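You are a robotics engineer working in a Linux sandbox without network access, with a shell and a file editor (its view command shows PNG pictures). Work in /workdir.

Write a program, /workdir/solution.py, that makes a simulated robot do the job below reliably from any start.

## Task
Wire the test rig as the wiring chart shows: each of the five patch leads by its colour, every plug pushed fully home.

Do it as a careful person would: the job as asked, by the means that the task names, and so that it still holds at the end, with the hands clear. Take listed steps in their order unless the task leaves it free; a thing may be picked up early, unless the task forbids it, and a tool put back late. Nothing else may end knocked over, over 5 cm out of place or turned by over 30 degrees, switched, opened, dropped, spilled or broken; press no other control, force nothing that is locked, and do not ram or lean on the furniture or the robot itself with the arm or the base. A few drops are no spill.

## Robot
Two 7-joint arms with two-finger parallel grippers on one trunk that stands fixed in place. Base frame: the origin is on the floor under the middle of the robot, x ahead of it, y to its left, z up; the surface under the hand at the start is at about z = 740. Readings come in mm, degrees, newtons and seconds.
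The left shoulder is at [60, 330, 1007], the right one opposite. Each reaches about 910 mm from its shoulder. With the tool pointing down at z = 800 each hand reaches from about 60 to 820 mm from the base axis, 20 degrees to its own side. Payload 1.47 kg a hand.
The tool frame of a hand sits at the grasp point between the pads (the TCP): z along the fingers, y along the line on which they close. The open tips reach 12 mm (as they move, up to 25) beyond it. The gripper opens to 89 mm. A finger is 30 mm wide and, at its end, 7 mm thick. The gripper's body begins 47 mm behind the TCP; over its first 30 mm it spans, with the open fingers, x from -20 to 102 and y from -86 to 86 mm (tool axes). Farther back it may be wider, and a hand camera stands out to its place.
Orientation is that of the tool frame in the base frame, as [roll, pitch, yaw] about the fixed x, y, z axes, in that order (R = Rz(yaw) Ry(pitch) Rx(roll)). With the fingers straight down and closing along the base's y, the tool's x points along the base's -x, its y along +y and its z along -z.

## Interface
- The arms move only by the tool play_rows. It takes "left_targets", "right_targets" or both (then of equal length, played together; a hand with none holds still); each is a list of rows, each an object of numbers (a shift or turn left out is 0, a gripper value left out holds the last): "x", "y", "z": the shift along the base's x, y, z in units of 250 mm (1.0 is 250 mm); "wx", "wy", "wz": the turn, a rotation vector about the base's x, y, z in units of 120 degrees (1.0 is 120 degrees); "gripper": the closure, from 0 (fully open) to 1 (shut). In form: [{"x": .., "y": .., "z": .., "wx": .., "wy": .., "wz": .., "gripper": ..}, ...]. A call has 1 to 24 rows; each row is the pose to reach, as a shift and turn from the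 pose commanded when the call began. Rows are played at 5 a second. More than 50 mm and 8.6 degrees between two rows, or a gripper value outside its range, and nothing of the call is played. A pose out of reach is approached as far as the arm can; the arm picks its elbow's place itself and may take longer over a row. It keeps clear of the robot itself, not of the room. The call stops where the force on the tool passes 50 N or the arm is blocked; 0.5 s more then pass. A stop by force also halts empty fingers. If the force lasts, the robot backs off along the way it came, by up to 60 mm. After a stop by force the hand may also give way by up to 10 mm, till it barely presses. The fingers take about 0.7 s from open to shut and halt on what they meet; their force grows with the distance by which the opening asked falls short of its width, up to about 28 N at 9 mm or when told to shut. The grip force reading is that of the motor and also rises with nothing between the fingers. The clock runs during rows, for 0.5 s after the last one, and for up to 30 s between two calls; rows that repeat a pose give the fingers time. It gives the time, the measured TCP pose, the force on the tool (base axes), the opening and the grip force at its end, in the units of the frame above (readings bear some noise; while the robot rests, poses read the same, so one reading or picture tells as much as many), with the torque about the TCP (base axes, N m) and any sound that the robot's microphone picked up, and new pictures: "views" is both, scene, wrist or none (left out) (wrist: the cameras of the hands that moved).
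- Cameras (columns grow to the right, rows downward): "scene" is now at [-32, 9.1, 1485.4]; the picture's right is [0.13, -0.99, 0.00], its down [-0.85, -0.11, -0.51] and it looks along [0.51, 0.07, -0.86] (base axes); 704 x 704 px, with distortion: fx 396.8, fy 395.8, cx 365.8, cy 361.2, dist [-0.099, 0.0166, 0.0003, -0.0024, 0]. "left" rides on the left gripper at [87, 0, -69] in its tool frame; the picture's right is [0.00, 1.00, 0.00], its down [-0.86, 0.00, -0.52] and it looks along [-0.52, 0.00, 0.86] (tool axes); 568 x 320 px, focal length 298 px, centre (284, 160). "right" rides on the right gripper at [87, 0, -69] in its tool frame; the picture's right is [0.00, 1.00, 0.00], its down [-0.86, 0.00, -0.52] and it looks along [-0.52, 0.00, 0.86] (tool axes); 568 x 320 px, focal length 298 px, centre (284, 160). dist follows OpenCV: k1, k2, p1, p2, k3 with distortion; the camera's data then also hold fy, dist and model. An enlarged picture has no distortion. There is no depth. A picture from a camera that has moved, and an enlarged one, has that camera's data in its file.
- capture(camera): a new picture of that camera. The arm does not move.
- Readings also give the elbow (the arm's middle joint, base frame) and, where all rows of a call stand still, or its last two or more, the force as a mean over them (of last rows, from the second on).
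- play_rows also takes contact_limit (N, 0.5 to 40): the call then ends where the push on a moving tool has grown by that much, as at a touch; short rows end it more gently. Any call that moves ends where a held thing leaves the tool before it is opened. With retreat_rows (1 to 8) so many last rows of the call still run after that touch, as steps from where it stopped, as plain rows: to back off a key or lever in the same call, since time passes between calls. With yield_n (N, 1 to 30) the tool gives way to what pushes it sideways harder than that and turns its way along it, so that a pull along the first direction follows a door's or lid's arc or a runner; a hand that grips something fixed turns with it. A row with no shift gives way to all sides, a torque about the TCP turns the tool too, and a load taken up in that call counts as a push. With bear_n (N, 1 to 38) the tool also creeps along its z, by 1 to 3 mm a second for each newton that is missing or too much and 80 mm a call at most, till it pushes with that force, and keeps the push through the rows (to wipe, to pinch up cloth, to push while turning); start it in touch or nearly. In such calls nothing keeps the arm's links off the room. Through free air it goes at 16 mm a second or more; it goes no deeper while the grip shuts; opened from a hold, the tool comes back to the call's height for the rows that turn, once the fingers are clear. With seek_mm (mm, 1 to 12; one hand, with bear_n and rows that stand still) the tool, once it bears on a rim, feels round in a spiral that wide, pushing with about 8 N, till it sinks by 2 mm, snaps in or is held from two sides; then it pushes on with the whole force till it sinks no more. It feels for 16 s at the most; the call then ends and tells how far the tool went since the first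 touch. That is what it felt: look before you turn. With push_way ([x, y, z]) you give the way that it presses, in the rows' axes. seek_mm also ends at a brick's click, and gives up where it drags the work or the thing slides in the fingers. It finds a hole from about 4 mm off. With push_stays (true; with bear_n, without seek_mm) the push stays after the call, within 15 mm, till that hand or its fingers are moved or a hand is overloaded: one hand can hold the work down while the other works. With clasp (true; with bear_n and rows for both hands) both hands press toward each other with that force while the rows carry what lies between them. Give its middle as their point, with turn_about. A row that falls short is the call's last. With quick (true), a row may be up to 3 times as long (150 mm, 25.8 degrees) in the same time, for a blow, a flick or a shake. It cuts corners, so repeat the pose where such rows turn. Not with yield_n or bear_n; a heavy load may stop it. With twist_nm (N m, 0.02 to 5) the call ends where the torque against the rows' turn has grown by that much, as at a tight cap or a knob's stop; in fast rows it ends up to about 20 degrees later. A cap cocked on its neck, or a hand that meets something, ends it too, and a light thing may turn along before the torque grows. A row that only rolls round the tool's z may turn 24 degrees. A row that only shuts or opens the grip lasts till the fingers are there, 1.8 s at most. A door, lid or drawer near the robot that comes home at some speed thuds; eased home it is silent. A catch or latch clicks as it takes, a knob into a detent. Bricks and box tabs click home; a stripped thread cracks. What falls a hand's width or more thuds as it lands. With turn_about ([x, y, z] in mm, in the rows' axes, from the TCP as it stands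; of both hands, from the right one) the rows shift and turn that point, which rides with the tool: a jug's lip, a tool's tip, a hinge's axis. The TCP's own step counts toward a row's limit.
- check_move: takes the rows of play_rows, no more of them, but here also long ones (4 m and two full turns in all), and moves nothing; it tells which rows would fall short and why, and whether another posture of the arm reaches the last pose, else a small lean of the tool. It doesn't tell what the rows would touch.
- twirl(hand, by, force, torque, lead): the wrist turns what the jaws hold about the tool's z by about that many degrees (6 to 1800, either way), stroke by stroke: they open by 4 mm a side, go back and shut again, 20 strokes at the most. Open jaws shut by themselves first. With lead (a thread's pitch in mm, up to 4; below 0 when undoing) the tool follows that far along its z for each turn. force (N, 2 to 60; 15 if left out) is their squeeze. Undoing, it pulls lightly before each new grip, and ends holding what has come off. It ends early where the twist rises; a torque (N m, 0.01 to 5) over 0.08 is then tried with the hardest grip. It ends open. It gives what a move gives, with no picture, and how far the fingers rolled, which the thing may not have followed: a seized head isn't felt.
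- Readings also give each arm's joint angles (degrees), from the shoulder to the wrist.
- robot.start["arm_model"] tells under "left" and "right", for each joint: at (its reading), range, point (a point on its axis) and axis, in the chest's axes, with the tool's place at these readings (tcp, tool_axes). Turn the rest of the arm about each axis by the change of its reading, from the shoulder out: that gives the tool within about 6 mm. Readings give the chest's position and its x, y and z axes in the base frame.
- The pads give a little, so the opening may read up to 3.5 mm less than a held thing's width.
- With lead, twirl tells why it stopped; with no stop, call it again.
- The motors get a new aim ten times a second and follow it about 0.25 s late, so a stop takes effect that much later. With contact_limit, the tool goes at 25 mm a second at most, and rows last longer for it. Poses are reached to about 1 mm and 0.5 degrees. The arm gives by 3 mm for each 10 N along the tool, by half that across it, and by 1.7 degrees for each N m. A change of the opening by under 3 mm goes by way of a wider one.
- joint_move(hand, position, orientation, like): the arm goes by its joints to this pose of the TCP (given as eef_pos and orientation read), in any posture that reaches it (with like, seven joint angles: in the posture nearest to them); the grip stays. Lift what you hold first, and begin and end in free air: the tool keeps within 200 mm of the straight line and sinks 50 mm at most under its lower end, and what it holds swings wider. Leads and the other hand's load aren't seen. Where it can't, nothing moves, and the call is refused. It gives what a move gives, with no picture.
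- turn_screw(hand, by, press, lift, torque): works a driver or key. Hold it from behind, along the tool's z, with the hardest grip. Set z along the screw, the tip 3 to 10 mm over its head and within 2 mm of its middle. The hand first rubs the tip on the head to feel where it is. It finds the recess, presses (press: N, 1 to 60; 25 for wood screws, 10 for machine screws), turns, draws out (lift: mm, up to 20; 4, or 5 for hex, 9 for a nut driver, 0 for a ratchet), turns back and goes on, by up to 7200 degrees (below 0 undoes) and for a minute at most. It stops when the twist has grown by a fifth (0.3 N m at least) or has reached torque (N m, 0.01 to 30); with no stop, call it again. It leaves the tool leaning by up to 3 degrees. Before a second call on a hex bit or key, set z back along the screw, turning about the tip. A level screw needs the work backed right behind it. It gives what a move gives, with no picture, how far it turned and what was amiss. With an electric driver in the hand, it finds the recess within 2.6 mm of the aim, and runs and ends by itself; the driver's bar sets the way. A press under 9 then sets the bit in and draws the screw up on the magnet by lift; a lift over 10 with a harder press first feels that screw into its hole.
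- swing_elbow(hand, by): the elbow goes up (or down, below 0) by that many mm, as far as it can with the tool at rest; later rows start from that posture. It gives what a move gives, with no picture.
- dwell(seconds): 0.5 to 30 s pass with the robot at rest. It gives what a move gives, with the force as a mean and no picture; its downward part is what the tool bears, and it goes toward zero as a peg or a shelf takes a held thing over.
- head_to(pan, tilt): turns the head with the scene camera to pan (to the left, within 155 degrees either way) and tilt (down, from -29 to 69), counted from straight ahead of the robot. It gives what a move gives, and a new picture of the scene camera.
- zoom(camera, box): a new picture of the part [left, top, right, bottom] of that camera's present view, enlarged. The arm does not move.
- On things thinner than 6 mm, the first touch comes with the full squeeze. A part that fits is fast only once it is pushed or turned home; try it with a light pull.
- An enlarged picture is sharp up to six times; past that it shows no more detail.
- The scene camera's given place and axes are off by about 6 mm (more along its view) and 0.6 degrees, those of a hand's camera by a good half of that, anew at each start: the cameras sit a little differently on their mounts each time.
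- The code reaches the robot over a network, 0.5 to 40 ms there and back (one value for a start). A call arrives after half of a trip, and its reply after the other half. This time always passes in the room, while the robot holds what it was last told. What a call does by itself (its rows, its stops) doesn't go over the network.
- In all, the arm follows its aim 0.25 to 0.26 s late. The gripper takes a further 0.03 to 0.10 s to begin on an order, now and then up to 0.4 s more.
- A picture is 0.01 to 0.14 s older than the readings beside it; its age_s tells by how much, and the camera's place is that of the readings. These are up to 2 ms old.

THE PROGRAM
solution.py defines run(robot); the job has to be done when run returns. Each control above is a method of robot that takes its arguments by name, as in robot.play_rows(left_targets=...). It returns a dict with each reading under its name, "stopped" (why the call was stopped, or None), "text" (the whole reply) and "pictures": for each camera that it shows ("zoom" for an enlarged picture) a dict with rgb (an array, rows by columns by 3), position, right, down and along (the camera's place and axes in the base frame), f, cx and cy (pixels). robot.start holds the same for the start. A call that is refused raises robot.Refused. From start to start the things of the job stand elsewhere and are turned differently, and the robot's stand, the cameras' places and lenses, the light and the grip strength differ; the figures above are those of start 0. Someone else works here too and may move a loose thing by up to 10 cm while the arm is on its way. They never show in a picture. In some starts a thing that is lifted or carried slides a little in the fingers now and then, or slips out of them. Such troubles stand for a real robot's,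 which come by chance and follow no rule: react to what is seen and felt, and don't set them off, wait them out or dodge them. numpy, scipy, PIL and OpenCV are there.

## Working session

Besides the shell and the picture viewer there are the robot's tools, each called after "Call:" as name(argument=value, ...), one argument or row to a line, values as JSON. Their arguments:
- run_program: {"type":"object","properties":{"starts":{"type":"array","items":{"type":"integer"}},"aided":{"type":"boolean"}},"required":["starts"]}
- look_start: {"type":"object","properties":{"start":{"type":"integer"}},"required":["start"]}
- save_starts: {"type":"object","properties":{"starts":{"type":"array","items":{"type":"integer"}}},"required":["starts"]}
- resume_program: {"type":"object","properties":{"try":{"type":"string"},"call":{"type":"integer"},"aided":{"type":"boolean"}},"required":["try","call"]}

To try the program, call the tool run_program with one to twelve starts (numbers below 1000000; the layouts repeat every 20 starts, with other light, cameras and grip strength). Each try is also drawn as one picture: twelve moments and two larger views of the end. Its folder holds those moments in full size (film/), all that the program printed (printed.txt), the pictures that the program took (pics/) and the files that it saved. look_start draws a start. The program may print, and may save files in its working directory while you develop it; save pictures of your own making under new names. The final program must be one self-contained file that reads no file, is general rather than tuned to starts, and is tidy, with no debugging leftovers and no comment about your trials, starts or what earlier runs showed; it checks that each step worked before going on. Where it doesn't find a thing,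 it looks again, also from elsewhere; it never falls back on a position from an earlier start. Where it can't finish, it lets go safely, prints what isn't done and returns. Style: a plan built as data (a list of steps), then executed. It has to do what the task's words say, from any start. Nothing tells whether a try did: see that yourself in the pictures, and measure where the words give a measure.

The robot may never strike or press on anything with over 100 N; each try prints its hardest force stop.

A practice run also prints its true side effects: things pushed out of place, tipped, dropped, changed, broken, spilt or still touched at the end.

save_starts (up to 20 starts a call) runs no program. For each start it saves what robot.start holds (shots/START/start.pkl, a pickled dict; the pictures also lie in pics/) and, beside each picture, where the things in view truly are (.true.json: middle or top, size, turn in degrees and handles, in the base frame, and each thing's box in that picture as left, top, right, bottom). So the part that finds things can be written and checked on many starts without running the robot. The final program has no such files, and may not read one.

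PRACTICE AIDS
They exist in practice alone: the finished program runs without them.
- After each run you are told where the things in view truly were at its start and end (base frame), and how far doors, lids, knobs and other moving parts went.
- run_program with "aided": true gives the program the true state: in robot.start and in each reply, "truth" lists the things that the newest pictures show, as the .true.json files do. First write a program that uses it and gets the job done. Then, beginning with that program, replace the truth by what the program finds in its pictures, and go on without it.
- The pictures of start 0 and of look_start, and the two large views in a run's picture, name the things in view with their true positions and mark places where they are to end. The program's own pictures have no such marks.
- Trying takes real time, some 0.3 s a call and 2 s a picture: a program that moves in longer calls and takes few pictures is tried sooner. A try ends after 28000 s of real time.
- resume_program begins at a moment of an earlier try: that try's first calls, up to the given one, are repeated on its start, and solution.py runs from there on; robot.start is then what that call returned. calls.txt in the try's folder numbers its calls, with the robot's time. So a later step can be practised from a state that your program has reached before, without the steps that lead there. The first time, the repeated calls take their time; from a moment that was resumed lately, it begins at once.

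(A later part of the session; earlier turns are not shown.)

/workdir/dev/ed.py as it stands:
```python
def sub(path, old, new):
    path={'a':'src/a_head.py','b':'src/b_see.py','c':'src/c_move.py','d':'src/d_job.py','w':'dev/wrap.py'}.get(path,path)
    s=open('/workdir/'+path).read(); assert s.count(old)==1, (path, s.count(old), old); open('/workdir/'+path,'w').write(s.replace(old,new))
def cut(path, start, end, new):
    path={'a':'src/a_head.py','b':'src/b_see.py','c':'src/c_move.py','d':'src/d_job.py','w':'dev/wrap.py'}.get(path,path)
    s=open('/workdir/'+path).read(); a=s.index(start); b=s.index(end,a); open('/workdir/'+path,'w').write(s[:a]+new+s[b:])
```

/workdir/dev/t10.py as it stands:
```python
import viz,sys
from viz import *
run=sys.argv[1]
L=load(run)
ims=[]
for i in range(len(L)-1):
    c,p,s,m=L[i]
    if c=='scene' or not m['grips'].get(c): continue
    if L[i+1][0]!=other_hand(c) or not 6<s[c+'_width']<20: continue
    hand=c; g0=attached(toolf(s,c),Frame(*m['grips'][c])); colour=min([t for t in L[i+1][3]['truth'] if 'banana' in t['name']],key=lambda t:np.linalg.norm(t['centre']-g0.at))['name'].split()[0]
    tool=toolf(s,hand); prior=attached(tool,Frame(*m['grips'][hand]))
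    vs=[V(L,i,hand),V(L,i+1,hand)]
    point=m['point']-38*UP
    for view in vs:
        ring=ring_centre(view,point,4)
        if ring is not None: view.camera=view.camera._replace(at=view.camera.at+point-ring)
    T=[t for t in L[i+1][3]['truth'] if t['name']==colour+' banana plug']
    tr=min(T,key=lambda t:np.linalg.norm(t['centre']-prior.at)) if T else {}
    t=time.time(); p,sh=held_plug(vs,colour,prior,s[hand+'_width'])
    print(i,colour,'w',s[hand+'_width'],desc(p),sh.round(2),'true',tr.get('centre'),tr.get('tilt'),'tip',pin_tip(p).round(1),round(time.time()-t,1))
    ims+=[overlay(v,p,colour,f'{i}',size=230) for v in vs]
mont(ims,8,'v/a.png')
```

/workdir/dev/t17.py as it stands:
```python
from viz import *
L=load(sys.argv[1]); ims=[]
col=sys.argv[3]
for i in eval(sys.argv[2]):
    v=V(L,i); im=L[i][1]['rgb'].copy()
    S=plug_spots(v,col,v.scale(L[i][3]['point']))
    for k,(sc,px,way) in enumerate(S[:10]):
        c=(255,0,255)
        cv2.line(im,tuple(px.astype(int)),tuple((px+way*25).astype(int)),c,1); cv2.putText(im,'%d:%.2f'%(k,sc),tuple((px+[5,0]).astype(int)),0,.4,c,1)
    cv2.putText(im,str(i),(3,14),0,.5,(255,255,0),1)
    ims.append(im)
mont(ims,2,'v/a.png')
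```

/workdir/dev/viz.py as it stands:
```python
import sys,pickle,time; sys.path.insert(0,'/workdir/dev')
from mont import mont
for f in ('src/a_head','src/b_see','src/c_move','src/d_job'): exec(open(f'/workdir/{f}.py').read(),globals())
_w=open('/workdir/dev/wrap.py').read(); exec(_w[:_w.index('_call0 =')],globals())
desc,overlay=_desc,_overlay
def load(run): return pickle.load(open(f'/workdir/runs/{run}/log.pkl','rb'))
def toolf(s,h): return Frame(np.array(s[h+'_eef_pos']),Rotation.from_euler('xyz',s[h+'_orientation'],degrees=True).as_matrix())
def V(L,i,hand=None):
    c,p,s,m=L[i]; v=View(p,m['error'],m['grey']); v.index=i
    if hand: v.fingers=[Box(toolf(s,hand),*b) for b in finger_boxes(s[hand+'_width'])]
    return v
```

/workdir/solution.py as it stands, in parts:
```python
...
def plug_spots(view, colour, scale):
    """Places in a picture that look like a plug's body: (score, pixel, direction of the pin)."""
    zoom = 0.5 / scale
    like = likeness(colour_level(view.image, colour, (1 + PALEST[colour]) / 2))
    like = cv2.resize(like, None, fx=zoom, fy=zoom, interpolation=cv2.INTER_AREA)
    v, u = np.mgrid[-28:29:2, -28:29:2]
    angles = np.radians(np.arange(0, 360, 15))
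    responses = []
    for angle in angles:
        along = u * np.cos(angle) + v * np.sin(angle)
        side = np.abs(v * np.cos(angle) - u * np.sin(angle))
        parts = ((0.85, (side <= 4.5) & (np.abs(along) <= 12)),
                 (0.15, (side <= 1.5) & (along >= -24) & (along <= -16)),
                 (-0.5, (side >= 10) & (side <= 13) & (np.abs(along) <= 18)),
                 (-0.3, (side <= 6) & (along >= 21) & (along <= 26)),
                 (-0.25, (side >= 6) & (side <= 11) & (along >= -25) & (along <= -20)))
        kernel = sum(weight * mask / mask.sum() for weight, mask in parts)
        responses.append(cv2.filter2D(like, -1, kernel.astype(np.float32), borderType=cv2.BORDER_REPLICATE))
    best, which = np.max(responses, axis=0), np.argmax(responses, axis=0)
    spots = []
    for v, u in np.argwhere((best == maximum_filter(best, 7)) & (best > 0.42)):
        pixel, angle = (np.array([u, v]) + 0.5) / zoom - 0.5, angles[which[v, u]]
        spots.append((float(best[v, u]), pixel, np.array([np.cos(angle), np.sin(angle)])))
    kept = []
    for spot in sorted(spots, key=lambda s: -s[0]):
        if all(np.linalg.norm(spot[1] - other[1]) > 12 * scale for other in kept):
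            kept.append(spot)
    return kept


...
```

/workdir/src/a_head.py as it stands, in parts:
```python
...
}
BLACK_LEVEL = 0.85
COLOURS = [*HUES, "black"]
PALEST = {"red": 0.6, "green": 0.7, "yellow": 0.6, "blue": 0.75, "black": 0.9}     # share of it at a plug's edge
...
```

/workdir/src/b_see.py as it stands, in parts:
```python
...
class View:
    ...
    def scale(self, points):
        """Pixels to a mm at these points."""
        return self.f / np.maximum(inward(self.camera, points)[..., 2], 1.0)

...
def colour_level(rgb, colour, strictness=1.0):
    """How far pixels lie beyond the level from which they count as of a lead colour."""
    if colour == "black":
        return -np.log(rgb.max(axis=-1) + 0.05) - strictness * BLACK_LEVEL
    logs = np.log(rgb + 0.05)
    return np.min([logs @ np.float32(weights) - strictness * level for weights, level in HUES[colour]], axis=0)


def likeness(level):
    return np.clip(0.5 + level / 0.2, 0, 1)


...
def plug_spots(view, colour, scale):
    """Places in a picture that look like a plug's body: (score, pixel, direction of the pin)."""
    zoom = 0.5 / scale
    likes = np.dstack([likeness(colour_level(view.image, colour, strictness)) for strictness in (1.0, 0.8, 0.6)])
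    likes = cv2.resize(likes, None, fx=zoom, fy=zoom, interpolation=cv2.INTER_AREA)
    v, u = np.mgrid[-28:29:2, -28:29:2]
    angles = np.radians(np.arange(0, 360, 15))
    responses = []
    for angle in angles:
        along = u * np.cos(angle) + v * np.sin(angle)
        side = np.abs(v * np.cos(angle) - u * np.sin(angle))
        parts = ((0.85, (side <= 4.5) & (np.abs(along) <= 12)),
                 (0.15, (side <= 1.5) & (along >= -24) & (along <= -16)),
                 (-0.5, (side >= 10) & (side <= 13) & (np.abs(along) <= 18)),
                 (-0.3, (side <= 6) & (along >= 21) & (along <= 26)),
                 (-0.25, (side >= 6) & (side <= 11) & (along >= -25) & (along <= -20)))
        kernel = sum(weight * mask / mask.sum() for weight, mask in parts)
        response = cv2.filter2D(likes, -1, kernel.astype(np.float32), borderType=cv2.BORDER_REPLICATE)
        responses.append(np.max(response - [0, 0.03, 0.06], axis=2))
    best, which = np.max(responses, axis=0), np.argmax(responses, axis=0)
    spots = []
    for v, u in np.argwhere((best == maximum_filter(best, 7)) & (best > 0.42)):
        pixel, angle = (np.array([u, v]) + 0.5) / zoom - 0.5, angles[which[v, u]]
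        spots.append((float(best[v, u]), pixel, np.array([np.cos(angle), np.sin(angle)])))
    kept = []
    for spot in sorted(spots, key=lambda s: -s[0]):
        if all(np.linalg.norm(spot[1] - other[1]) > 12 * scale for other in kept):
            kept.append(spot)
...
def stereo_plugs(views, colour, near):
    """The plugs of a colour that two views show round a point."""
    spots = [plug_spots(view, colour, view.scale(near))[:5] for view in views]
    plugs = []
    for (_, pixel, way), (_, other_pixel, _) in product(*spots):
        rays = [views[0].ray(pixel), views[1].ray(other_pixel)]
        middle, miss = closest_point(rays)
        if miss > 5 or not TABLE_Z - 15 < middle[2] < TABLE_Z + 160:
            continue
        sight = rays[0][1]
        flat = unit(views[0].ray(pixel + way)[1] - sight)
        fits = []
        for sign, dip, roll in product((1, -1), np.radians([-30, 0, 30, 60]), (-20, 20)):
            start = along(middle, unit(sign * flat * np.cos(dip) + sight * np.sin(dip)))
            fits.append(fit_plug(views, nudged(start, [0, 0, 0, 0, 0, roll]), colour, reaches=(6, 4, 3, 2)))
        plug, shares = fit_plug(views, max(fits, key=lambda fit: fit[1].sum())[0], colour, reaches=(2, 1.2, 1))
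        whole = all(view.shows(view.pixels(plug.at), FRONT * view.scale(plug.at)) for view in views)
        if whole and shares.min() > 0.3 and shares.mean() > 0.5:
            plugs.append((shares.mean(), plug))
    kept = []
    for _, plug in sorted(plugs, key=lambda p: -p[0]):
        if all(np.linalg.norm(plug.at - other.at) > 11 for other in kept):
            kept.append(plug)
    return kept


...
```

View /workdir/v/a.png

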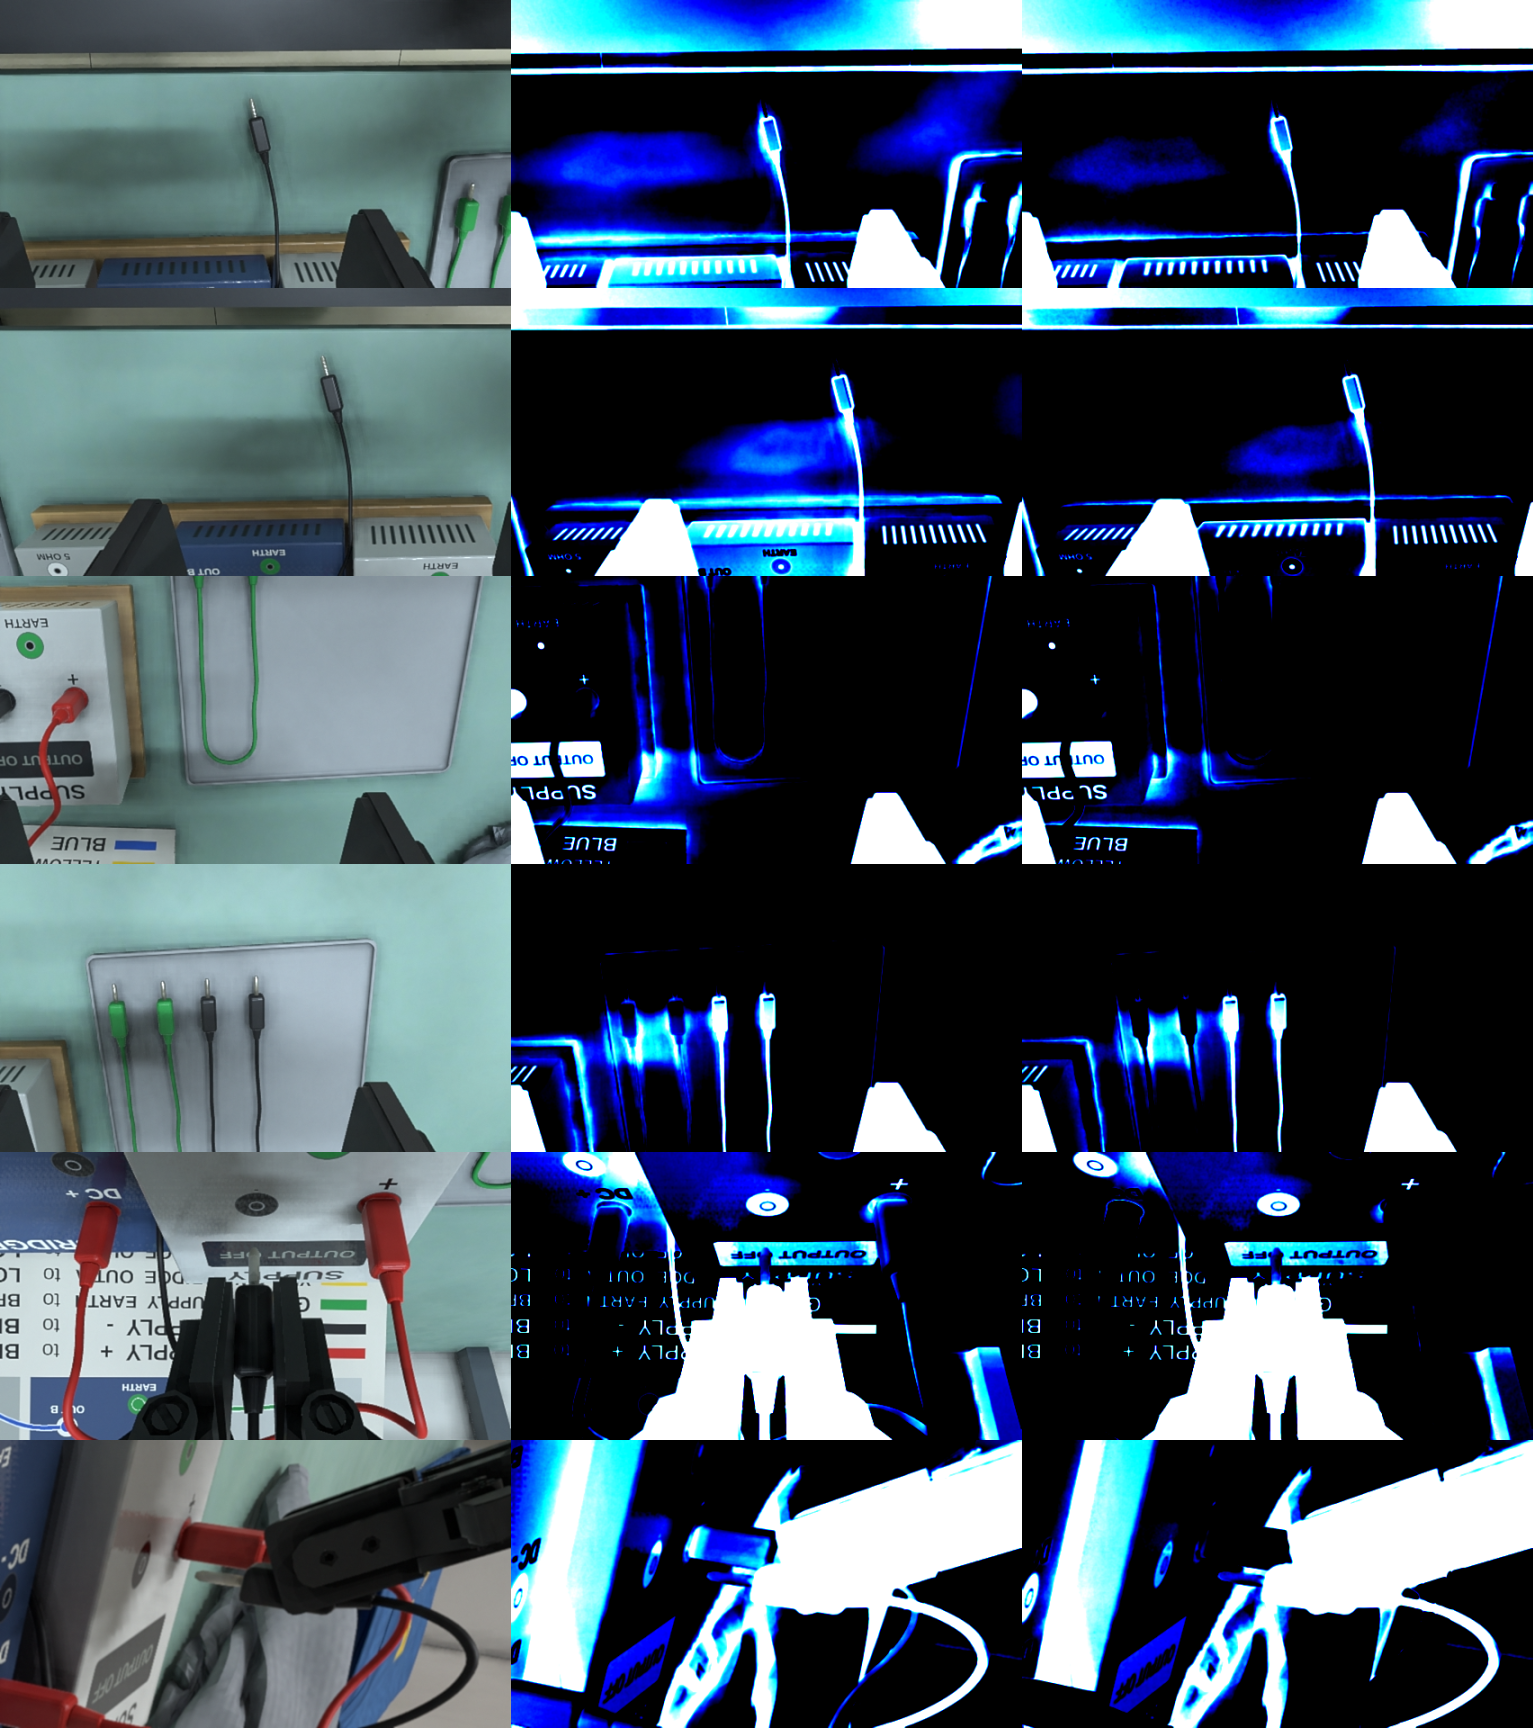

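```bash
cd /workdir/dev; python3 - <<'E'
from ed import *
sub('b','''    likes = np.dstack([likeness(colour_level(view.image, colour, strictness)) for strictness in (1.0, 0.8, 0.6)])
    likes = cv2.resize(likes, None, fx=zoom, fy=zoom, interpolation=cv2.INTER_AREA)
''','''    glare = cv2.getStructuringElement(cv2.MORPH_ELLIPSE, (2 * int(5 * scale) + 1,) * 2)
    level = cv2.morphologyEx(colour_level(view.image, colour, (1 + PALEST[colour]) / 2), cv2.MORPH_CLOSE, glare)
    like = cv2.resize(likeness(level), None, fx=zoom, fy=zoom, interpolation=cv2.INTER_AREA)
''')
sub('b','''        response = cv2.filter2D(likes, -1, kernel.astype(np.float32), borderType=cv2.BORDER_REPLICATE)
        responses.append(np.max(response - [0, 0.03, 0.06], axis=2))
''','''        responses.append(cv2.filter2D(like, -1, kernel.astype(np.float32), borderType=cv2.BORDER_REPLICATE))
''')
sub('a','''        return -np.log(rgb.max(axis=-1) + 0.05) - strictness * BLACK_LEVEL
''','''        tint = np.maximum(np.ptp(rgb, axis=-1) - 0.03, 0)
        return -np.log(rgb.max(axis=-1) + 1.5 * tint + 0.05) - strictness * BLACK_LEVEL
''')
sub('a','BLACK_LEVEL = 0.85','BLACK_LEVEL = 0.8')
E
cd ..; python3 dev/t17.py 015_start22 "[60,61,64,65,72,73,49,50]" black; cp v/a.png v/b.png; python3 dev/t18.py 013_start0,014_start14,015_start37,015_start22 black;
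```

```text
013_start0 16 black 4.2s ok [ 1.3  0.1 -1.6] [0.89, 0.84] | ok [ 1.4 -0.1 -1.8] [0.87, 0.83] 
013_start0 21 black 3.8s ok [ 0.9  0.3 -1. ] [0.95, 0.96] 
014_start14 40 black 3.8s ok [ 1.7 -1.6 -1.8] [0.86, 0.82] | ok [ 1.6 -1.8 -1.1] [0.78, 0.87] 
014_start14 45 black 2.7s ok [-1.2 -0.1  0.8] [0.91, 0.81] 
015_start37 37 black 3.9s ok [0.3 0.1 0.6] [0.9, 0.84] | ok [ 0.  -0.   0.1] [0.89, 0.83] 
015_start37 42 black 3.7s ok [ 0.6  0.3 -0.6] [0.94, 0.94] 
015_start22 49 black 2.6s ok [ 0.9 -1.3  0.3] [0.9, 0.89] | ok [ 0.8 -1.1  0.6] [0.87, 0.87] 
015_start22 54 black 2.3s ok [ 1.4 -0.7 -0.3] [0.9, 0.88] 
015_start22 60 black 2.5s ok [-0.1 -1.7  0.8] [0.89, 0.89] 
015_start22 62 black 0.2s  
015_start22 64 black 5.6s ok [ 0.3 -1.7  0.3] [0.91, 0.73] 
015_start22 66 black 5.2s  
015_start22 68 black 0.2s  
015_start22 70 black 3.6s ok [ 0.  -2.2 -2.2] [0.71, 0.69] 
015_start22 72 black 3.5s  
015_start22 78 black 3.6s ok [-0.2 -1.6  1.2] [0.86, 0.88] 
015_start22 80 black 1.5s  
015_start22 82 black 3.8s ok [ 0.6 -1.6 -0.2] [0.93, 0.77] 
015_start22 84 black 5.1s  
015_start22 86 black 0.2s  
015_start22 88 black 2.5s ok [-0.4 -3.  -0.3] [0.72, 0.69] 
015_start22 90 black 3.5s FALSE [ 26. 163.  74.] [0.59, 0.56] 
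015_start22 124 black 2.2s ok [-0.  -1.2  0.4] [0.88, 0.9] 
015_start22 126 black 4.1s ok [ 0.5 -1.4  0.2] [0.94, 0.65] 
015_start22 128 black 7.0s  
015_start22 130 black 0.2s  
015_start22 132 black 1.2s ok [-0.3 -2.6 -1.3] [0.71, 0.74] 
015_start22 134 black 3.5s FALSE [ 26. 164.  73.] [0.59, 0.59] 
015_start22 140 black 2.3s ok [ 0.4 -1.2 -0.1] [0.92, 0.92] Traceback (most recent call last):
  File "<stdin>", line 12, in <module>
  File "/workdir/dev/ed.py", line 3, in sub
    s=open('/workdir/'+path).read(); assert s.count(old)==1, (path, s.count(old), old); open('/workdir/'+path,'w').write(s.replace(old,new))
                                            ^^^^^^^^^^^^^^^
AssertionError: ('src/a_head.py', 0, '        return -np.log(rgb.max(axis=-1) + 0.05) - strictness * BLACK_LEVEL\n')
```

View /workdir/v/b.png

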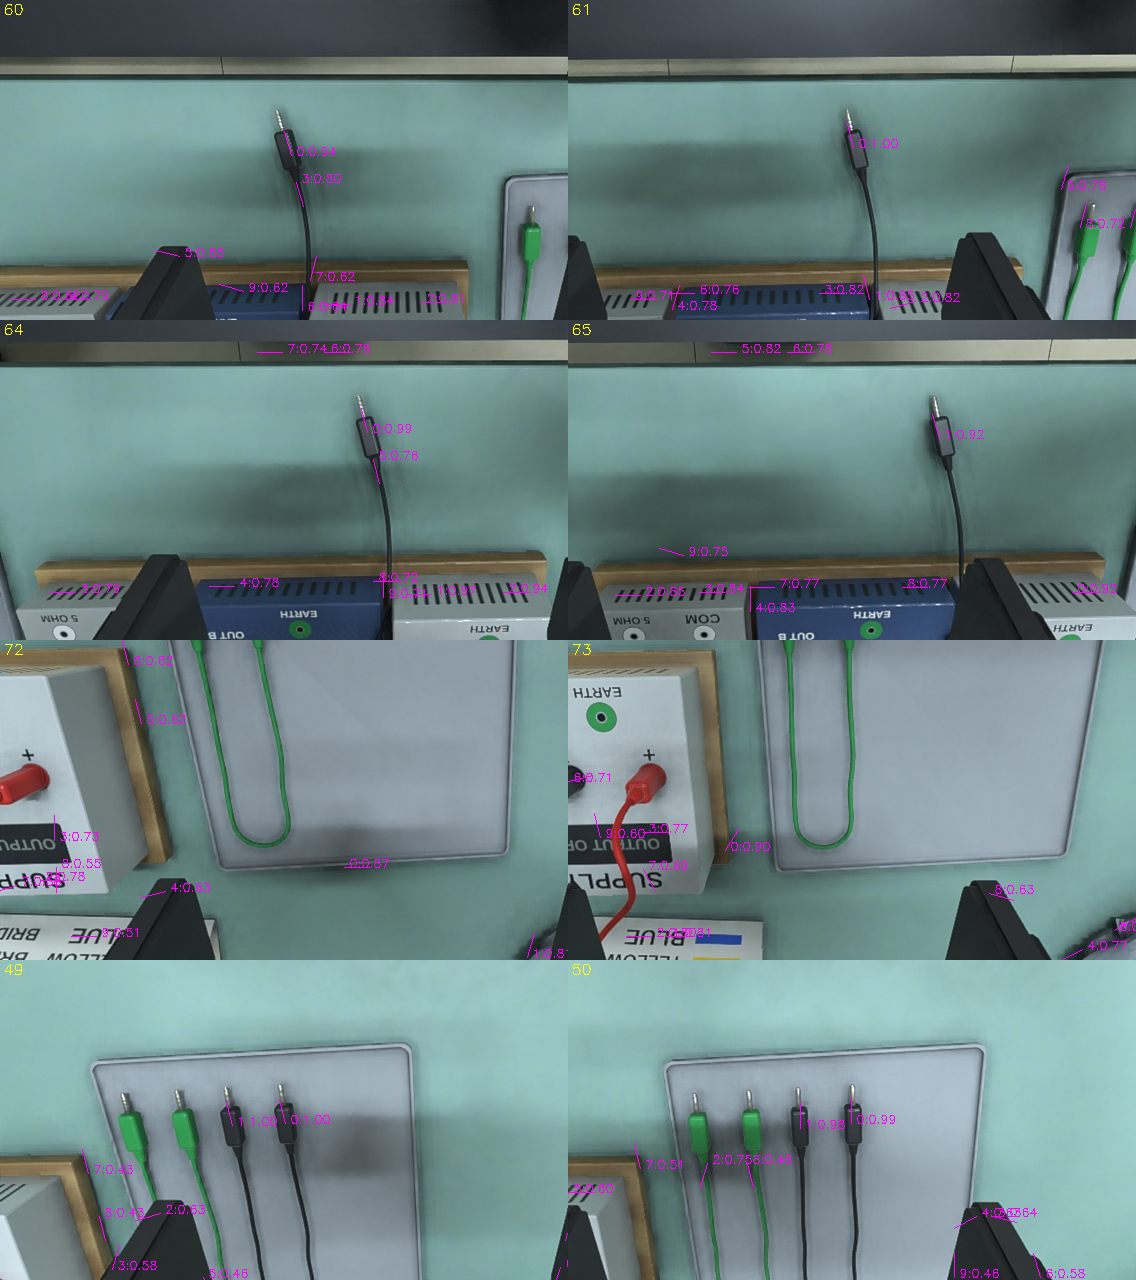

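```bash
cd /workdir/dev; python3 - <<'E'
from ed import *
sub('b','''        return -np.log(rgb.max(axis=-1) + 0.05) - strictness * BLACK_LEVEL
''','''        tint = np.maximum(np.ptp(rgb, axis=-1) - 0.03, 0)
        return -np.log(rgb.max(axis=-1) + 1.5 * tint + 0.05) - strictness * BLACK_LEVEL
''')
sub('a','BLACK_LEVEL = 0.85','BLACK_LEVEL = 0.8')
sub('b','view.scale(near))[:5] for','view.scale(near))[:7] for')
E
cd ..; (python3 dev/t18.py 013_start0,014_start14,015_start37,015_start22 > /tmp/t18.txt &) ; for r in 013_start0 014_start14 015_start37 015_start22; do python3 dev/t10.py $r | grep black; done; grep -h "grip #" runs/01[345]*/printed.txt | cut -c1-150 | head -50; sleep 120; cat /tmp/t18.txt
```

```text
19 black w 13.2 c[458.5, 164.7, 861.7] psi -16 tilt 1.2 roll -15 [0.96 0.88] true [458.0, 165.0, 861.0] 1 tip [458.  164.9 833.7] 0.9
24 black w 13.2 c[457.9, 87.5, 840.4] psi 36 tilt 1.0 roll 35 [0.94 0.94] true [458.0, 87.0, 840.0] 1 tip [457.5  87.2 812.4] 0.9
43 black w 12.7 c[395.1, 60.9, 860.7] psi -122 tilt 0.3 roll -22 [0.91 0.94] true [396.0, 60.0, 860.0] 1 tip [395.1  61.1 832.7] 0.6
48 black w 12.6 c[396.4, -14.9, 843.3] psi -46 tilt 0.8 roll -42 [0.81 0.94] true [397.0, -15.0, 842.0] 1 tip [396.2 -14.7 815.3] 0.7
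40 black w 12.9 c[448.6, 12.7, 862.7] psi 9 tilt 1.8 roll 10 [0.94 0.93] true [449.0, 13.0, 862.0] 1 tip [447.7  12.6 834.7] 0.8
45 black w 13.5 c[444.7, -65.3, 843.1] psi 33 tilt 0.9 roll 32 [0.92 0.98] true [445.0, -66.0, 843.0] 1 tip [444.3 -65.5 815.1] 0.9
52 black w 12.9 c[399.5, 216.2, 862.6] psi 175 tilt 0.9 roll -7 [0.92 0.84] true [399.0, 217.0, 862.0] 1 tip [399.9 216.2 834.6] 0.8
  grip #0 c[458.2, 212.5, 861.5] psi -1 tilt 1.3 roll -1 [0.93 0.89] true [([458.0, 212.0, 861.0], -90.0, 2)] held [-7.5  0.3 26.4] slant 58.7 anchors
  grip #11 c[490.1, 87.6, 842.3] psi 8 tilt 1.6 roll 8 [0.91 0.97] true [([490.0, 87.0, 842.0], -180.0, 2)] held [-6.9 -0.1 23.3] slant 58.4 anchors [
  grip #19 c[458.5, 164.7, 861.7] psi -19 tilt 1.0 roll -18 [0.96 0.89] true [([458.0, 165.0, 861.0], -89.0, 1)] held [-6.   0.2 27.2] slant 51.0 anch
  grip #24 c[457.9, 87.5, 840.4] psi 28 tilt 1.1 roll 27 [0.94 0.93] true [([458.0, 87.0, 840.0], 90.0, 1)] held [-7.6  0.3 25.4] slant 59.2 anchors [
  grip #29 c[423.0, 186.9, 861.3] psi 177 tilt 1.9 roll -3 [0.89 0.9 ] true [([423.0, 187.0, 861.0], -91.0, 3)] held [-3.8  0.4 27.8] slant 46.8 ancho
  grip #34 c[422.5, 53.8, 839.6] psi 1 tilt 13.5 roll 1 [0.89 0.83] true [([422.0, 54.0, 839.0], 0.0, 13)] held [-6.4  0.2 25.2] slant 46.3 anchors [[
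  grip #18 c[395.9, -228.8, 841.6] psi -173 tilt 2.7 roll 8 [0.88 0.93] true [([396.0, -229.0, 841.0], -91.0, 3)] held [-8.7  0.5 24.5] slant 62.6 anc
  grip #28 c[429.5, -106.5, 842.9] psi -28 tilt 1.8 roll -27 [0.89 0.94] true [([430.0, -107.0, 842.0], 179.0, 1)] held [-5.7  0.2 22.8] slant 58.4 an
  grip #33 c[397.7, 109.5, 863.2] psi -168 tilt 2.0 roll 13 [0.95 0.88] true [([398.0, 109.0, 862.0], -91.0, 2)] held [-8.4  0.6 23. ] slant 62.2 anch
  grip #38 c[427.5, -15.2, 844.0] psi 11 tilt 1.9 roll 11 [0.92 1.  ] true [([427.0, -16.0, 844.0], -179.0, 2)] held [-5.6  0.1 20.1] slant 58.2 ancho
  grip #43 c[395.1, 60.9, 860.7] psi -140 tilt 0.5 roll -45 [0.91 0.87] true [([396.0, 60.0, 860.0], -90.0, 1)] held [-6.6  0.4 25.4] slant 60.4 ancho
  grip #48 c[396.4, -14.9, 843.4] psi -42 tilt 0.8 roll -39 [0.81 0.94] true [([397.0, -15.0, 842.0], 90.0, 1)] held [-7.7  0.2 23.1] slant 59.4 ancho
  grip #53 c[359.8, -175.0, 843.1] psi 156 tilt 2.1 roll -24 [0.89 0.91] true [([360.0, -175.0, 842.0], -91.0, 2)] held [-7.9  0.4 26.4] slant 62.0 an
  grip #58 c[375.3, -108.4, 845.0] psi 164 tilt 1.6 roll -16 [0.94 0.9 ] true [([376.0, -109.0, 844.0], 179.0, 2)] held [-1.1 -0.  22.3] slant 46.6 an
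  grip #63 c[360.2, 85.0, 863.3] psi 177 tilt 2.1 roll -3 [0.92 0.88] true [([360.0, 84.0, 863.0], -90.0, 3)] held [-4.   0.5 27.6] slant 47.1 anchors
  grip #68 c[363.1, -51.8, 841.6] psi 82 tilt 1.0 roll -11 [0.94 0.84] true [([363.0, -53.0, 841.0], 0.0, 2)] held [-9.9  0.5 26.7] slant 59.8 anchors
  grip #18 c[409.0, -74.3, 841.3] psi -175 tilt 2.3 roll 5 [0.79 0.89] true [([410.0, -74.0, 841.0], -90.0, 3)] held [-9.6 -0.8 25.5] slant 61.9 ancho
  grip #23 c[437.1, 50.0, 840.4] psi -7 tilt 8.0 roll -7 [0.44 0.61] true [([438.0, 51.0, 840.0], -145.0, 6)] held [ 0.5 -0.8 25.7] slant 28.2 anchors
  grip #25 c[436.4, 48.8, 843.2] psi 8 tilt 1.4 roll 7 [0.36 0.66] true [([438.0, 50.0, 842.0], -145.0, 1)] held [ 0.4 -1.1 25.6] slant 26.7 anchors [
  grip #27 c[435.9, 48.9, 841.8] psi -11 tilt 0.7 roll -11 [0.39 0.57] true [([437.0, 50.0, 841.0], -146.0, 2)] held [ 0.3 -0.8 25.3] slant 26.4 ancho
  grip #29 c[436.6, 49.4, 841.4] psi 9 tilt 0.2 roll 7 [0.47 0.61] true [([438.0, 50.0, 840.0], -146.0, 1)] held [ 0.5 -0.4 25.1] slant 26.2 anchors [
  grip #34 c[397.3, 264.6, 861.0] psi -94 tilt 0.3 roll 7 [0.89 0.84] true [([397.0, 265.0, 860.0], -89.0, 1)] held [-9.7 -0.8 26.4] slant 60.0 anchor
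  grip #36 c[398.8, 265.3, 860.6] psi -45 tilt 0.9 roll -43 [0.92 0.87] true [([398.0, 266.0, 860.0], -90.0, 0)] held [-9.6 -0.8 26.5] slant 60.1 anch
  grip #47 c[433.5, 140.7, 842.6] psi -3 tilt 8.3 roll -3 [0.84 0.94] true [([433.0, 142.0, 842.0], 3.0, 8)] held [-0.7 -1.1 24.8] slant 27.3 anchors 
  grip #52 c[399.6, 216.2, 862.6] psi 177 tilt 1.3 roll -4 [0.9 0.8] true [([399.0, 217.0, 862.0], -89.0, 1)] held [-8.8 -0.8 24.5] slant 61.3 anchors
  grip #99 c[367.0, -19.8, 840.3] psi 166 tilt 1.5 roll -16 [0.88 0.91] true [([367.0, -19.0, 840.0], -89.0, 1)] held [-12.3  -0.8  25.9] slant 61.4 a
  grip #104 c[386.0, 47.2, 841.6] psi 3 tilt 1.9 roll 2 [0.91 0.94] true [([386.0, 48.0, 841.0], -180.0, 2)] held [-4.9 -1.  26.2] slant 50.4 anchors 
  grip #109 c[364.4, 240.3, 861.7] psi 26 tilt 4.2 roll 10 [0.93 0.87] true [([364.0, 241.0, 861.0], -74.0, 4)] held [-10.1  -0.8  27.3] slant 56.1 an
  grip #114 c[364.7, 102.4, 844.5] psi -144 tilt 3.6 roll 35 [0.88 0.74] true [([364.0, 103.0, 844.0], 76.0, 3)] held [-14.3  -1.1  31.4] slant 62.7 a
  grip #18 c[448.6, -275.6, 841.2] psi -160 tilt 2.2 roll 21 [0.84 0.84] true [([449.0, -276.0, 841.0], -90.0, 2)] held [-11.    0.2  27.7] slant 62.2
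  grip #23 c[481.2, -155.3, 840.7] psi -149 tilt 0.8 roll 35 [0.88 0.93] true [([481.0, -155.0, 840.0], 179.0, 1)] held [-13.    0.   27.3] slant 60.8
  grip #25 c[479.7, -156.2, 840.8] psi 17 tilt 0.3 roll 15 [0.9 0.9] true [([480.0, -156.0, 840.0], 179.0, 0)] held [-13.    0.2  27.3] slant 60.8 anc
  grip #30 c[449.7, 61.0, 861.5] psi -10 tilt 1.2 roll -8 [0.87 0.9 ] true [([450.0, 61.0, 861.0], -91.0, 1)] held [-8.5  0.  25.5] slant 59.1 anchors
  grip #35 c[481.0, -63.1, 842.7] psi -20 tilt 2.0 roll -19 [0.94 0.97] true [([481.0, -63.0, 842.0], 180.0, 2)] held [-6.1  0.2 22.4] slant 58.2 anch
  grip #40 c[448.7, 12.7, 862.7] psi 11 tilt 1.6 roll 12 [0.95 0.9 ] true [([449.0, 13.0, 862.0], -91.0, 1)] held [-9.2  0.2 24.4] slant 58.4 anchors 
  grip #45 c[444.7, -65.3, 843.1] psi 34 tilt 1.0 roll 34 [0.92 0.98] true [([445.0, -66.0, 843.0], 178.0, 1)] held [-5.6  0.2 23.7] slant 59.2 anchor
  grip #50 c[410.6, -222.7, 842.3] psi 12 tilt 3.5 roll 13 [0.88 0.87] true [([411.0, -223.0, 842.0], -91.0, 3)] held [-8.6  0.1 26.1] slant 56.5 anch
  grip #55 c[430.1, -155.6, 840.6] psi -170 tilt 1.0 roll 11 [0.95 0.9 ] true [([430.0, -156.0, 840.0], 179.0, 1)] held [-3.1  0.3 27.9] slant 45.9 an
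  grip #60 c[412.3, 36.6, 861.7] psi 15 tilt 1.4 roll 16 [0.9 0.9] true [([412.0, 37.0, 861.0], -92.0, 1)] held [-8.8  0.1 23.6] slant 58.6 anchors [[
  grip #65 c[411.7, -99.3, 841.0] psi 14 tilt 4.6 roll 15 [0.88 0.89] true [([412.0, -99.0, 840.0], -1.0, 4)] held [-7.7  0.2 25.7] slant 55.2 anchors
```

```bash
sleep 150; cat /tmp/t18.txt
```

```text
013_start0 2 red 1.3s ok [ 1.   0.6 -1.7] [0.84, 0.83] 
013_start0 8 red 2.7s ok [ 1.5 -0.1 -2.5] [0.92, 0.94] 
013_start0 16 black 4.4s ok [ 1.3  0.1 -1.7] [0.88, 0.84] | ok [ 1.4 -0.2 -1.8] [0.86, 0.83] 
013_start0 21 black 4.8s ok [ 0.8  0.3 -0.8] [0.96, 0.95] 
013_start0 26 green 4.9s ok [0.3 0.5 1.1] [0.9, 0.86] | ok [ 0.5  0.3 -0.2] [0.91, 0.81] | FALSE [-45. 143.  70.] [0.49, 0.8] 
013_start0 31 green 2.6s ok [ 0.5  0.1 -2.3] [0.84, 0.93] 
014_start14 15 yellow 4.2s ok [ 1.8  0.9 -0.7] [0.84, 0.85] | ok [ 1.   1.6 -1.3] [0.81, 0.79] 
014_start14 20 yellow 4.2s FALSE [-127.  -39.   11.] [0.6, 0.89] MISSED [[-131.0, -38.0, 14.0]]
014_start14 25 yellow 1.5s ok [-0.7  0.7  0.9] [0.92, 0.86] 
014_start14 30 red 4.0s ok [ 1.9 -0.2 -3.4] [0.93, 0.91] | ok [ 1.7 -1.4 -2.7] [0.83, 0.88] 
014_start14 35 red 1.6s ok [-0.6  0.6 -2.3] [0.92, 0.77] 
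014_start14 40 black 4.8s ok [ 1.7 -1.6 -1.9] [0.86, 0.81] | ok [ 1.5 -1.7 -1. ] [0.78, 0.87] 
014_start14 45 black 12.4s ok [-1.2 -0.   0.8] [0.92, 0.81] | FALSE [-79.  36.  44.] [0.6, 0.53] | FALSE [-59.  -4.  13.] [0.46, 0.54] 
014_start14 50 blue 4.6s ok [0.6 0.1 2.5] [0.86, 0.87] | ok [-0.2  0.5  1.5] [0.87, 0.86] 
014_start14 55 blue 1.8s ok [ 0.9  1.1 -3.6] [0.92, 0.93] 
014_start14 60 green 5.9s ok [ 1.6 -1.8 -1.2] [0.89, 0.87] | ok [ 2.1 -1.  -2. ] [0.84, 0.9] | FALSE [-46. 146.  75.] [0.45, 0.75] 
014_start14 65 green 4.8s ok [-1.7 -0.2  2.8] [0.84, 0.97] 
015_start37 15 yellow 3.8s ok [ 1.4 -0.5  2.8] [0.85, 0.92] | ok [-0.1 -0.6  2.2] [0.84, 0.83] 
015_start37 20 yellow 5.0s ok [-0.1  0.2 -0.2] [0.96, 0.92] 
015_start37 27 red 4.0s ok [-0.3 -0.1  0.5] [0.87, 0.87] | ok [ 0.4 -0.1  0.6] [0.84, 0.86] 
015_start37 32 red 1.4s ok [-0.3  0.6  0.9] [0.93, 0.92] 
015_start37 37 black 4.3s ok [0.3 0.1 0.5] [0.9, 0.85] | ok [ 0.  -0.   0.1] [0.89, 0.85] 
015_start37 42 black 9.1s ok [ 0.7  0.3 -0.7] [0.95, 0.94] | FALSE [-60. -43.  18.] [0.68, 0.52] | FALSE [-87.  50.  55.] [0.67, 0.5] | FALSE [-85. -16.  53.] [0.62, 0.46] | FALSE [-100.  -16.   73.] [0.49, 0.58] | FALSE [-75.  34.  39.] [0.58, 0.44] | FALSE [-157.   14.  155.] [0.59, 0.43] 
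015_start37 47 blue 4.0s ok [ 0.1 -0.3  1.2] [0.87, 0.79] | ok [ 0.7 -0.4  0.3] [0.6, 0.82] 
015_start37 52 blue 3.6s ok [-0.1  0.3  0.7] [0.93, 0.94] 
015_start37 57 green 4.9s ok [-0.2 -0.   0.8] [0.91, 0.9] | ok [-0.4 -0.1  0.4] [0.84, 0.88] | FALSE [-40. 146.  65.] [0.6, 0.82] 
015_start37 62 green 5.9s ok [-0.2  0.8 -0. ] [0.81, 0.87] 
015_start22 15 yellow 3.8s ok [ 0.8 -1.4  2.5] [0.89, 0.92] | ok [ 0.3 -0.9  3.4] [0.83, 0.89] 
015_start22 20 yellow 1.4s ok [ 0.5 -1.4  0.7] [0.79, 0.81] 
015_start22 31 red 3.7s ok [ 0.9 -1.2  1. ] [0.86, 0.85] | ok [ 0.8 -1.   1.1] [0.84, 0.88] 
015_start22 38 red 1.4s ok [ 0.7 -1.3 -0.7] [0.94, 0.88] 
015_start22 44 red 5.8s ok [ 1.1 -1.2 -0.5] [0.88, 0.92] 
015_start22 49 black 3.8s ok [ 0.8 -1.1  0.6] [0.9, 0.88] | ok [ 0.9 -1.3  0.3] [0.9, 0.86] 
015_start22 54 black 7.2s ok [ 1.5 -0.7 -0.3] [0.86, 0.91] | FALSE [-58. -15.  15.] [0.54, 0.59] | FALSE [-58.  39.  16.] [0.53, 0.57] 
015_start22 60 black 10.9s ok [-0.  -1.7  0.8] [0.89, 0.87] | FALSE [-76.  34.  40.] [0.55, 0.69] 
015_start22 62 black 2.8s  
015_start22 64 black 9.0s ok [ 0.3 -1.8  0. ] [0.92, 0.73] | FALSE [-82.  36.  51.] [0.6, 0.56] | FALSE [-74. -43.  38.] [0.53, 0.61] 
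015_start22 66 black 8.6s  
015_start22 68 black 0.3s  
015_start22 70 black 4.4s ok [ 0.  -2.2 -2.2] [0.72, 0.7] 
015_start22 72 black 5.9s  
015_start22 78 black 11.6s ok [-0.3 -1.6  1.5] [0.9, 0.87] | FALSE [-59.  36.  18.] [0.5, 0.58] 
015_start22 80 black 2.5s  
015_start22 82 black 7.9s ok [ 0.8 -1.7 -0.8] [0.91, 0.73] | FALSE [-74.  36.  39.] [0.66, 0.61] | FALSE [-78. -37.  43.] [0.66, 0.59] 
015_start22 84 black 7.4s FALSE [-57. 129.  26.] [0.66, 0.43] 
015_start22 86 black 1.7s  
015_start22 88 black 3.6s ok [-0.4 -3.  -0.4] [0.71, 0.71] 
015_start22 90 black 3.8s FALSE [ 38. 145.  44.] [0.64, 0.57] 
015_start22 96 blue 2.7s ok [-0.3 -0.9  2.1] [0.92, 0.89] | ok [-0.4 -1.1  2. ] [0.89, 0.9] 
015_start22 101 blue 2.8s ok [-0.6 -1.4  0.5] [0.94, 0.92] 
015_start22 106 green 4.3s ok [ 0.6 -0.5  2.4] [0.89, 0.9] | ok [ 1.1 -0.8  1.2] [0.87, 0.87] | FALSE [-37. 145.  60.] [0.5, 0.77] 
015_start22 111 green 5.0s ok [ 0.6 -1.3  0.6] [0.89, 0.83] 
015_start22 124 black 10.5s ok [-0.  -1.2  0.4] [0.87, 0.91] | FALSE [-89.  42.  58.] [0.52, 0.52] 
015_start22 126 black 8.6s ok [ 0.7 -1.5 -0.3] [0.93, 0.69] | FALSE [-74.  33.  39.] [0.65, 0.64] | FALSE [-84.  -0.  54.] [0.52, 0.59] | FALSE [-83. -38.  51.] [0.56, 0.55] | FALSE [ -66. -171.   29.] [0.32, 0.72] 
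015_start22 128 black 5.6s  
015_start22 130 black 1.1s  
015_start22 132 black 2.7s ok [-0.4 -2.4 -1.6] [0.73, 0.74] 
015_start22 134 black 7.1s  
015_start22 140 black 10.3s ok [ 0.5 -1.1 -0.1] [0.89, 0.91] | FALSE [-74.  34.  38.] [0.52, 0.76] 
```

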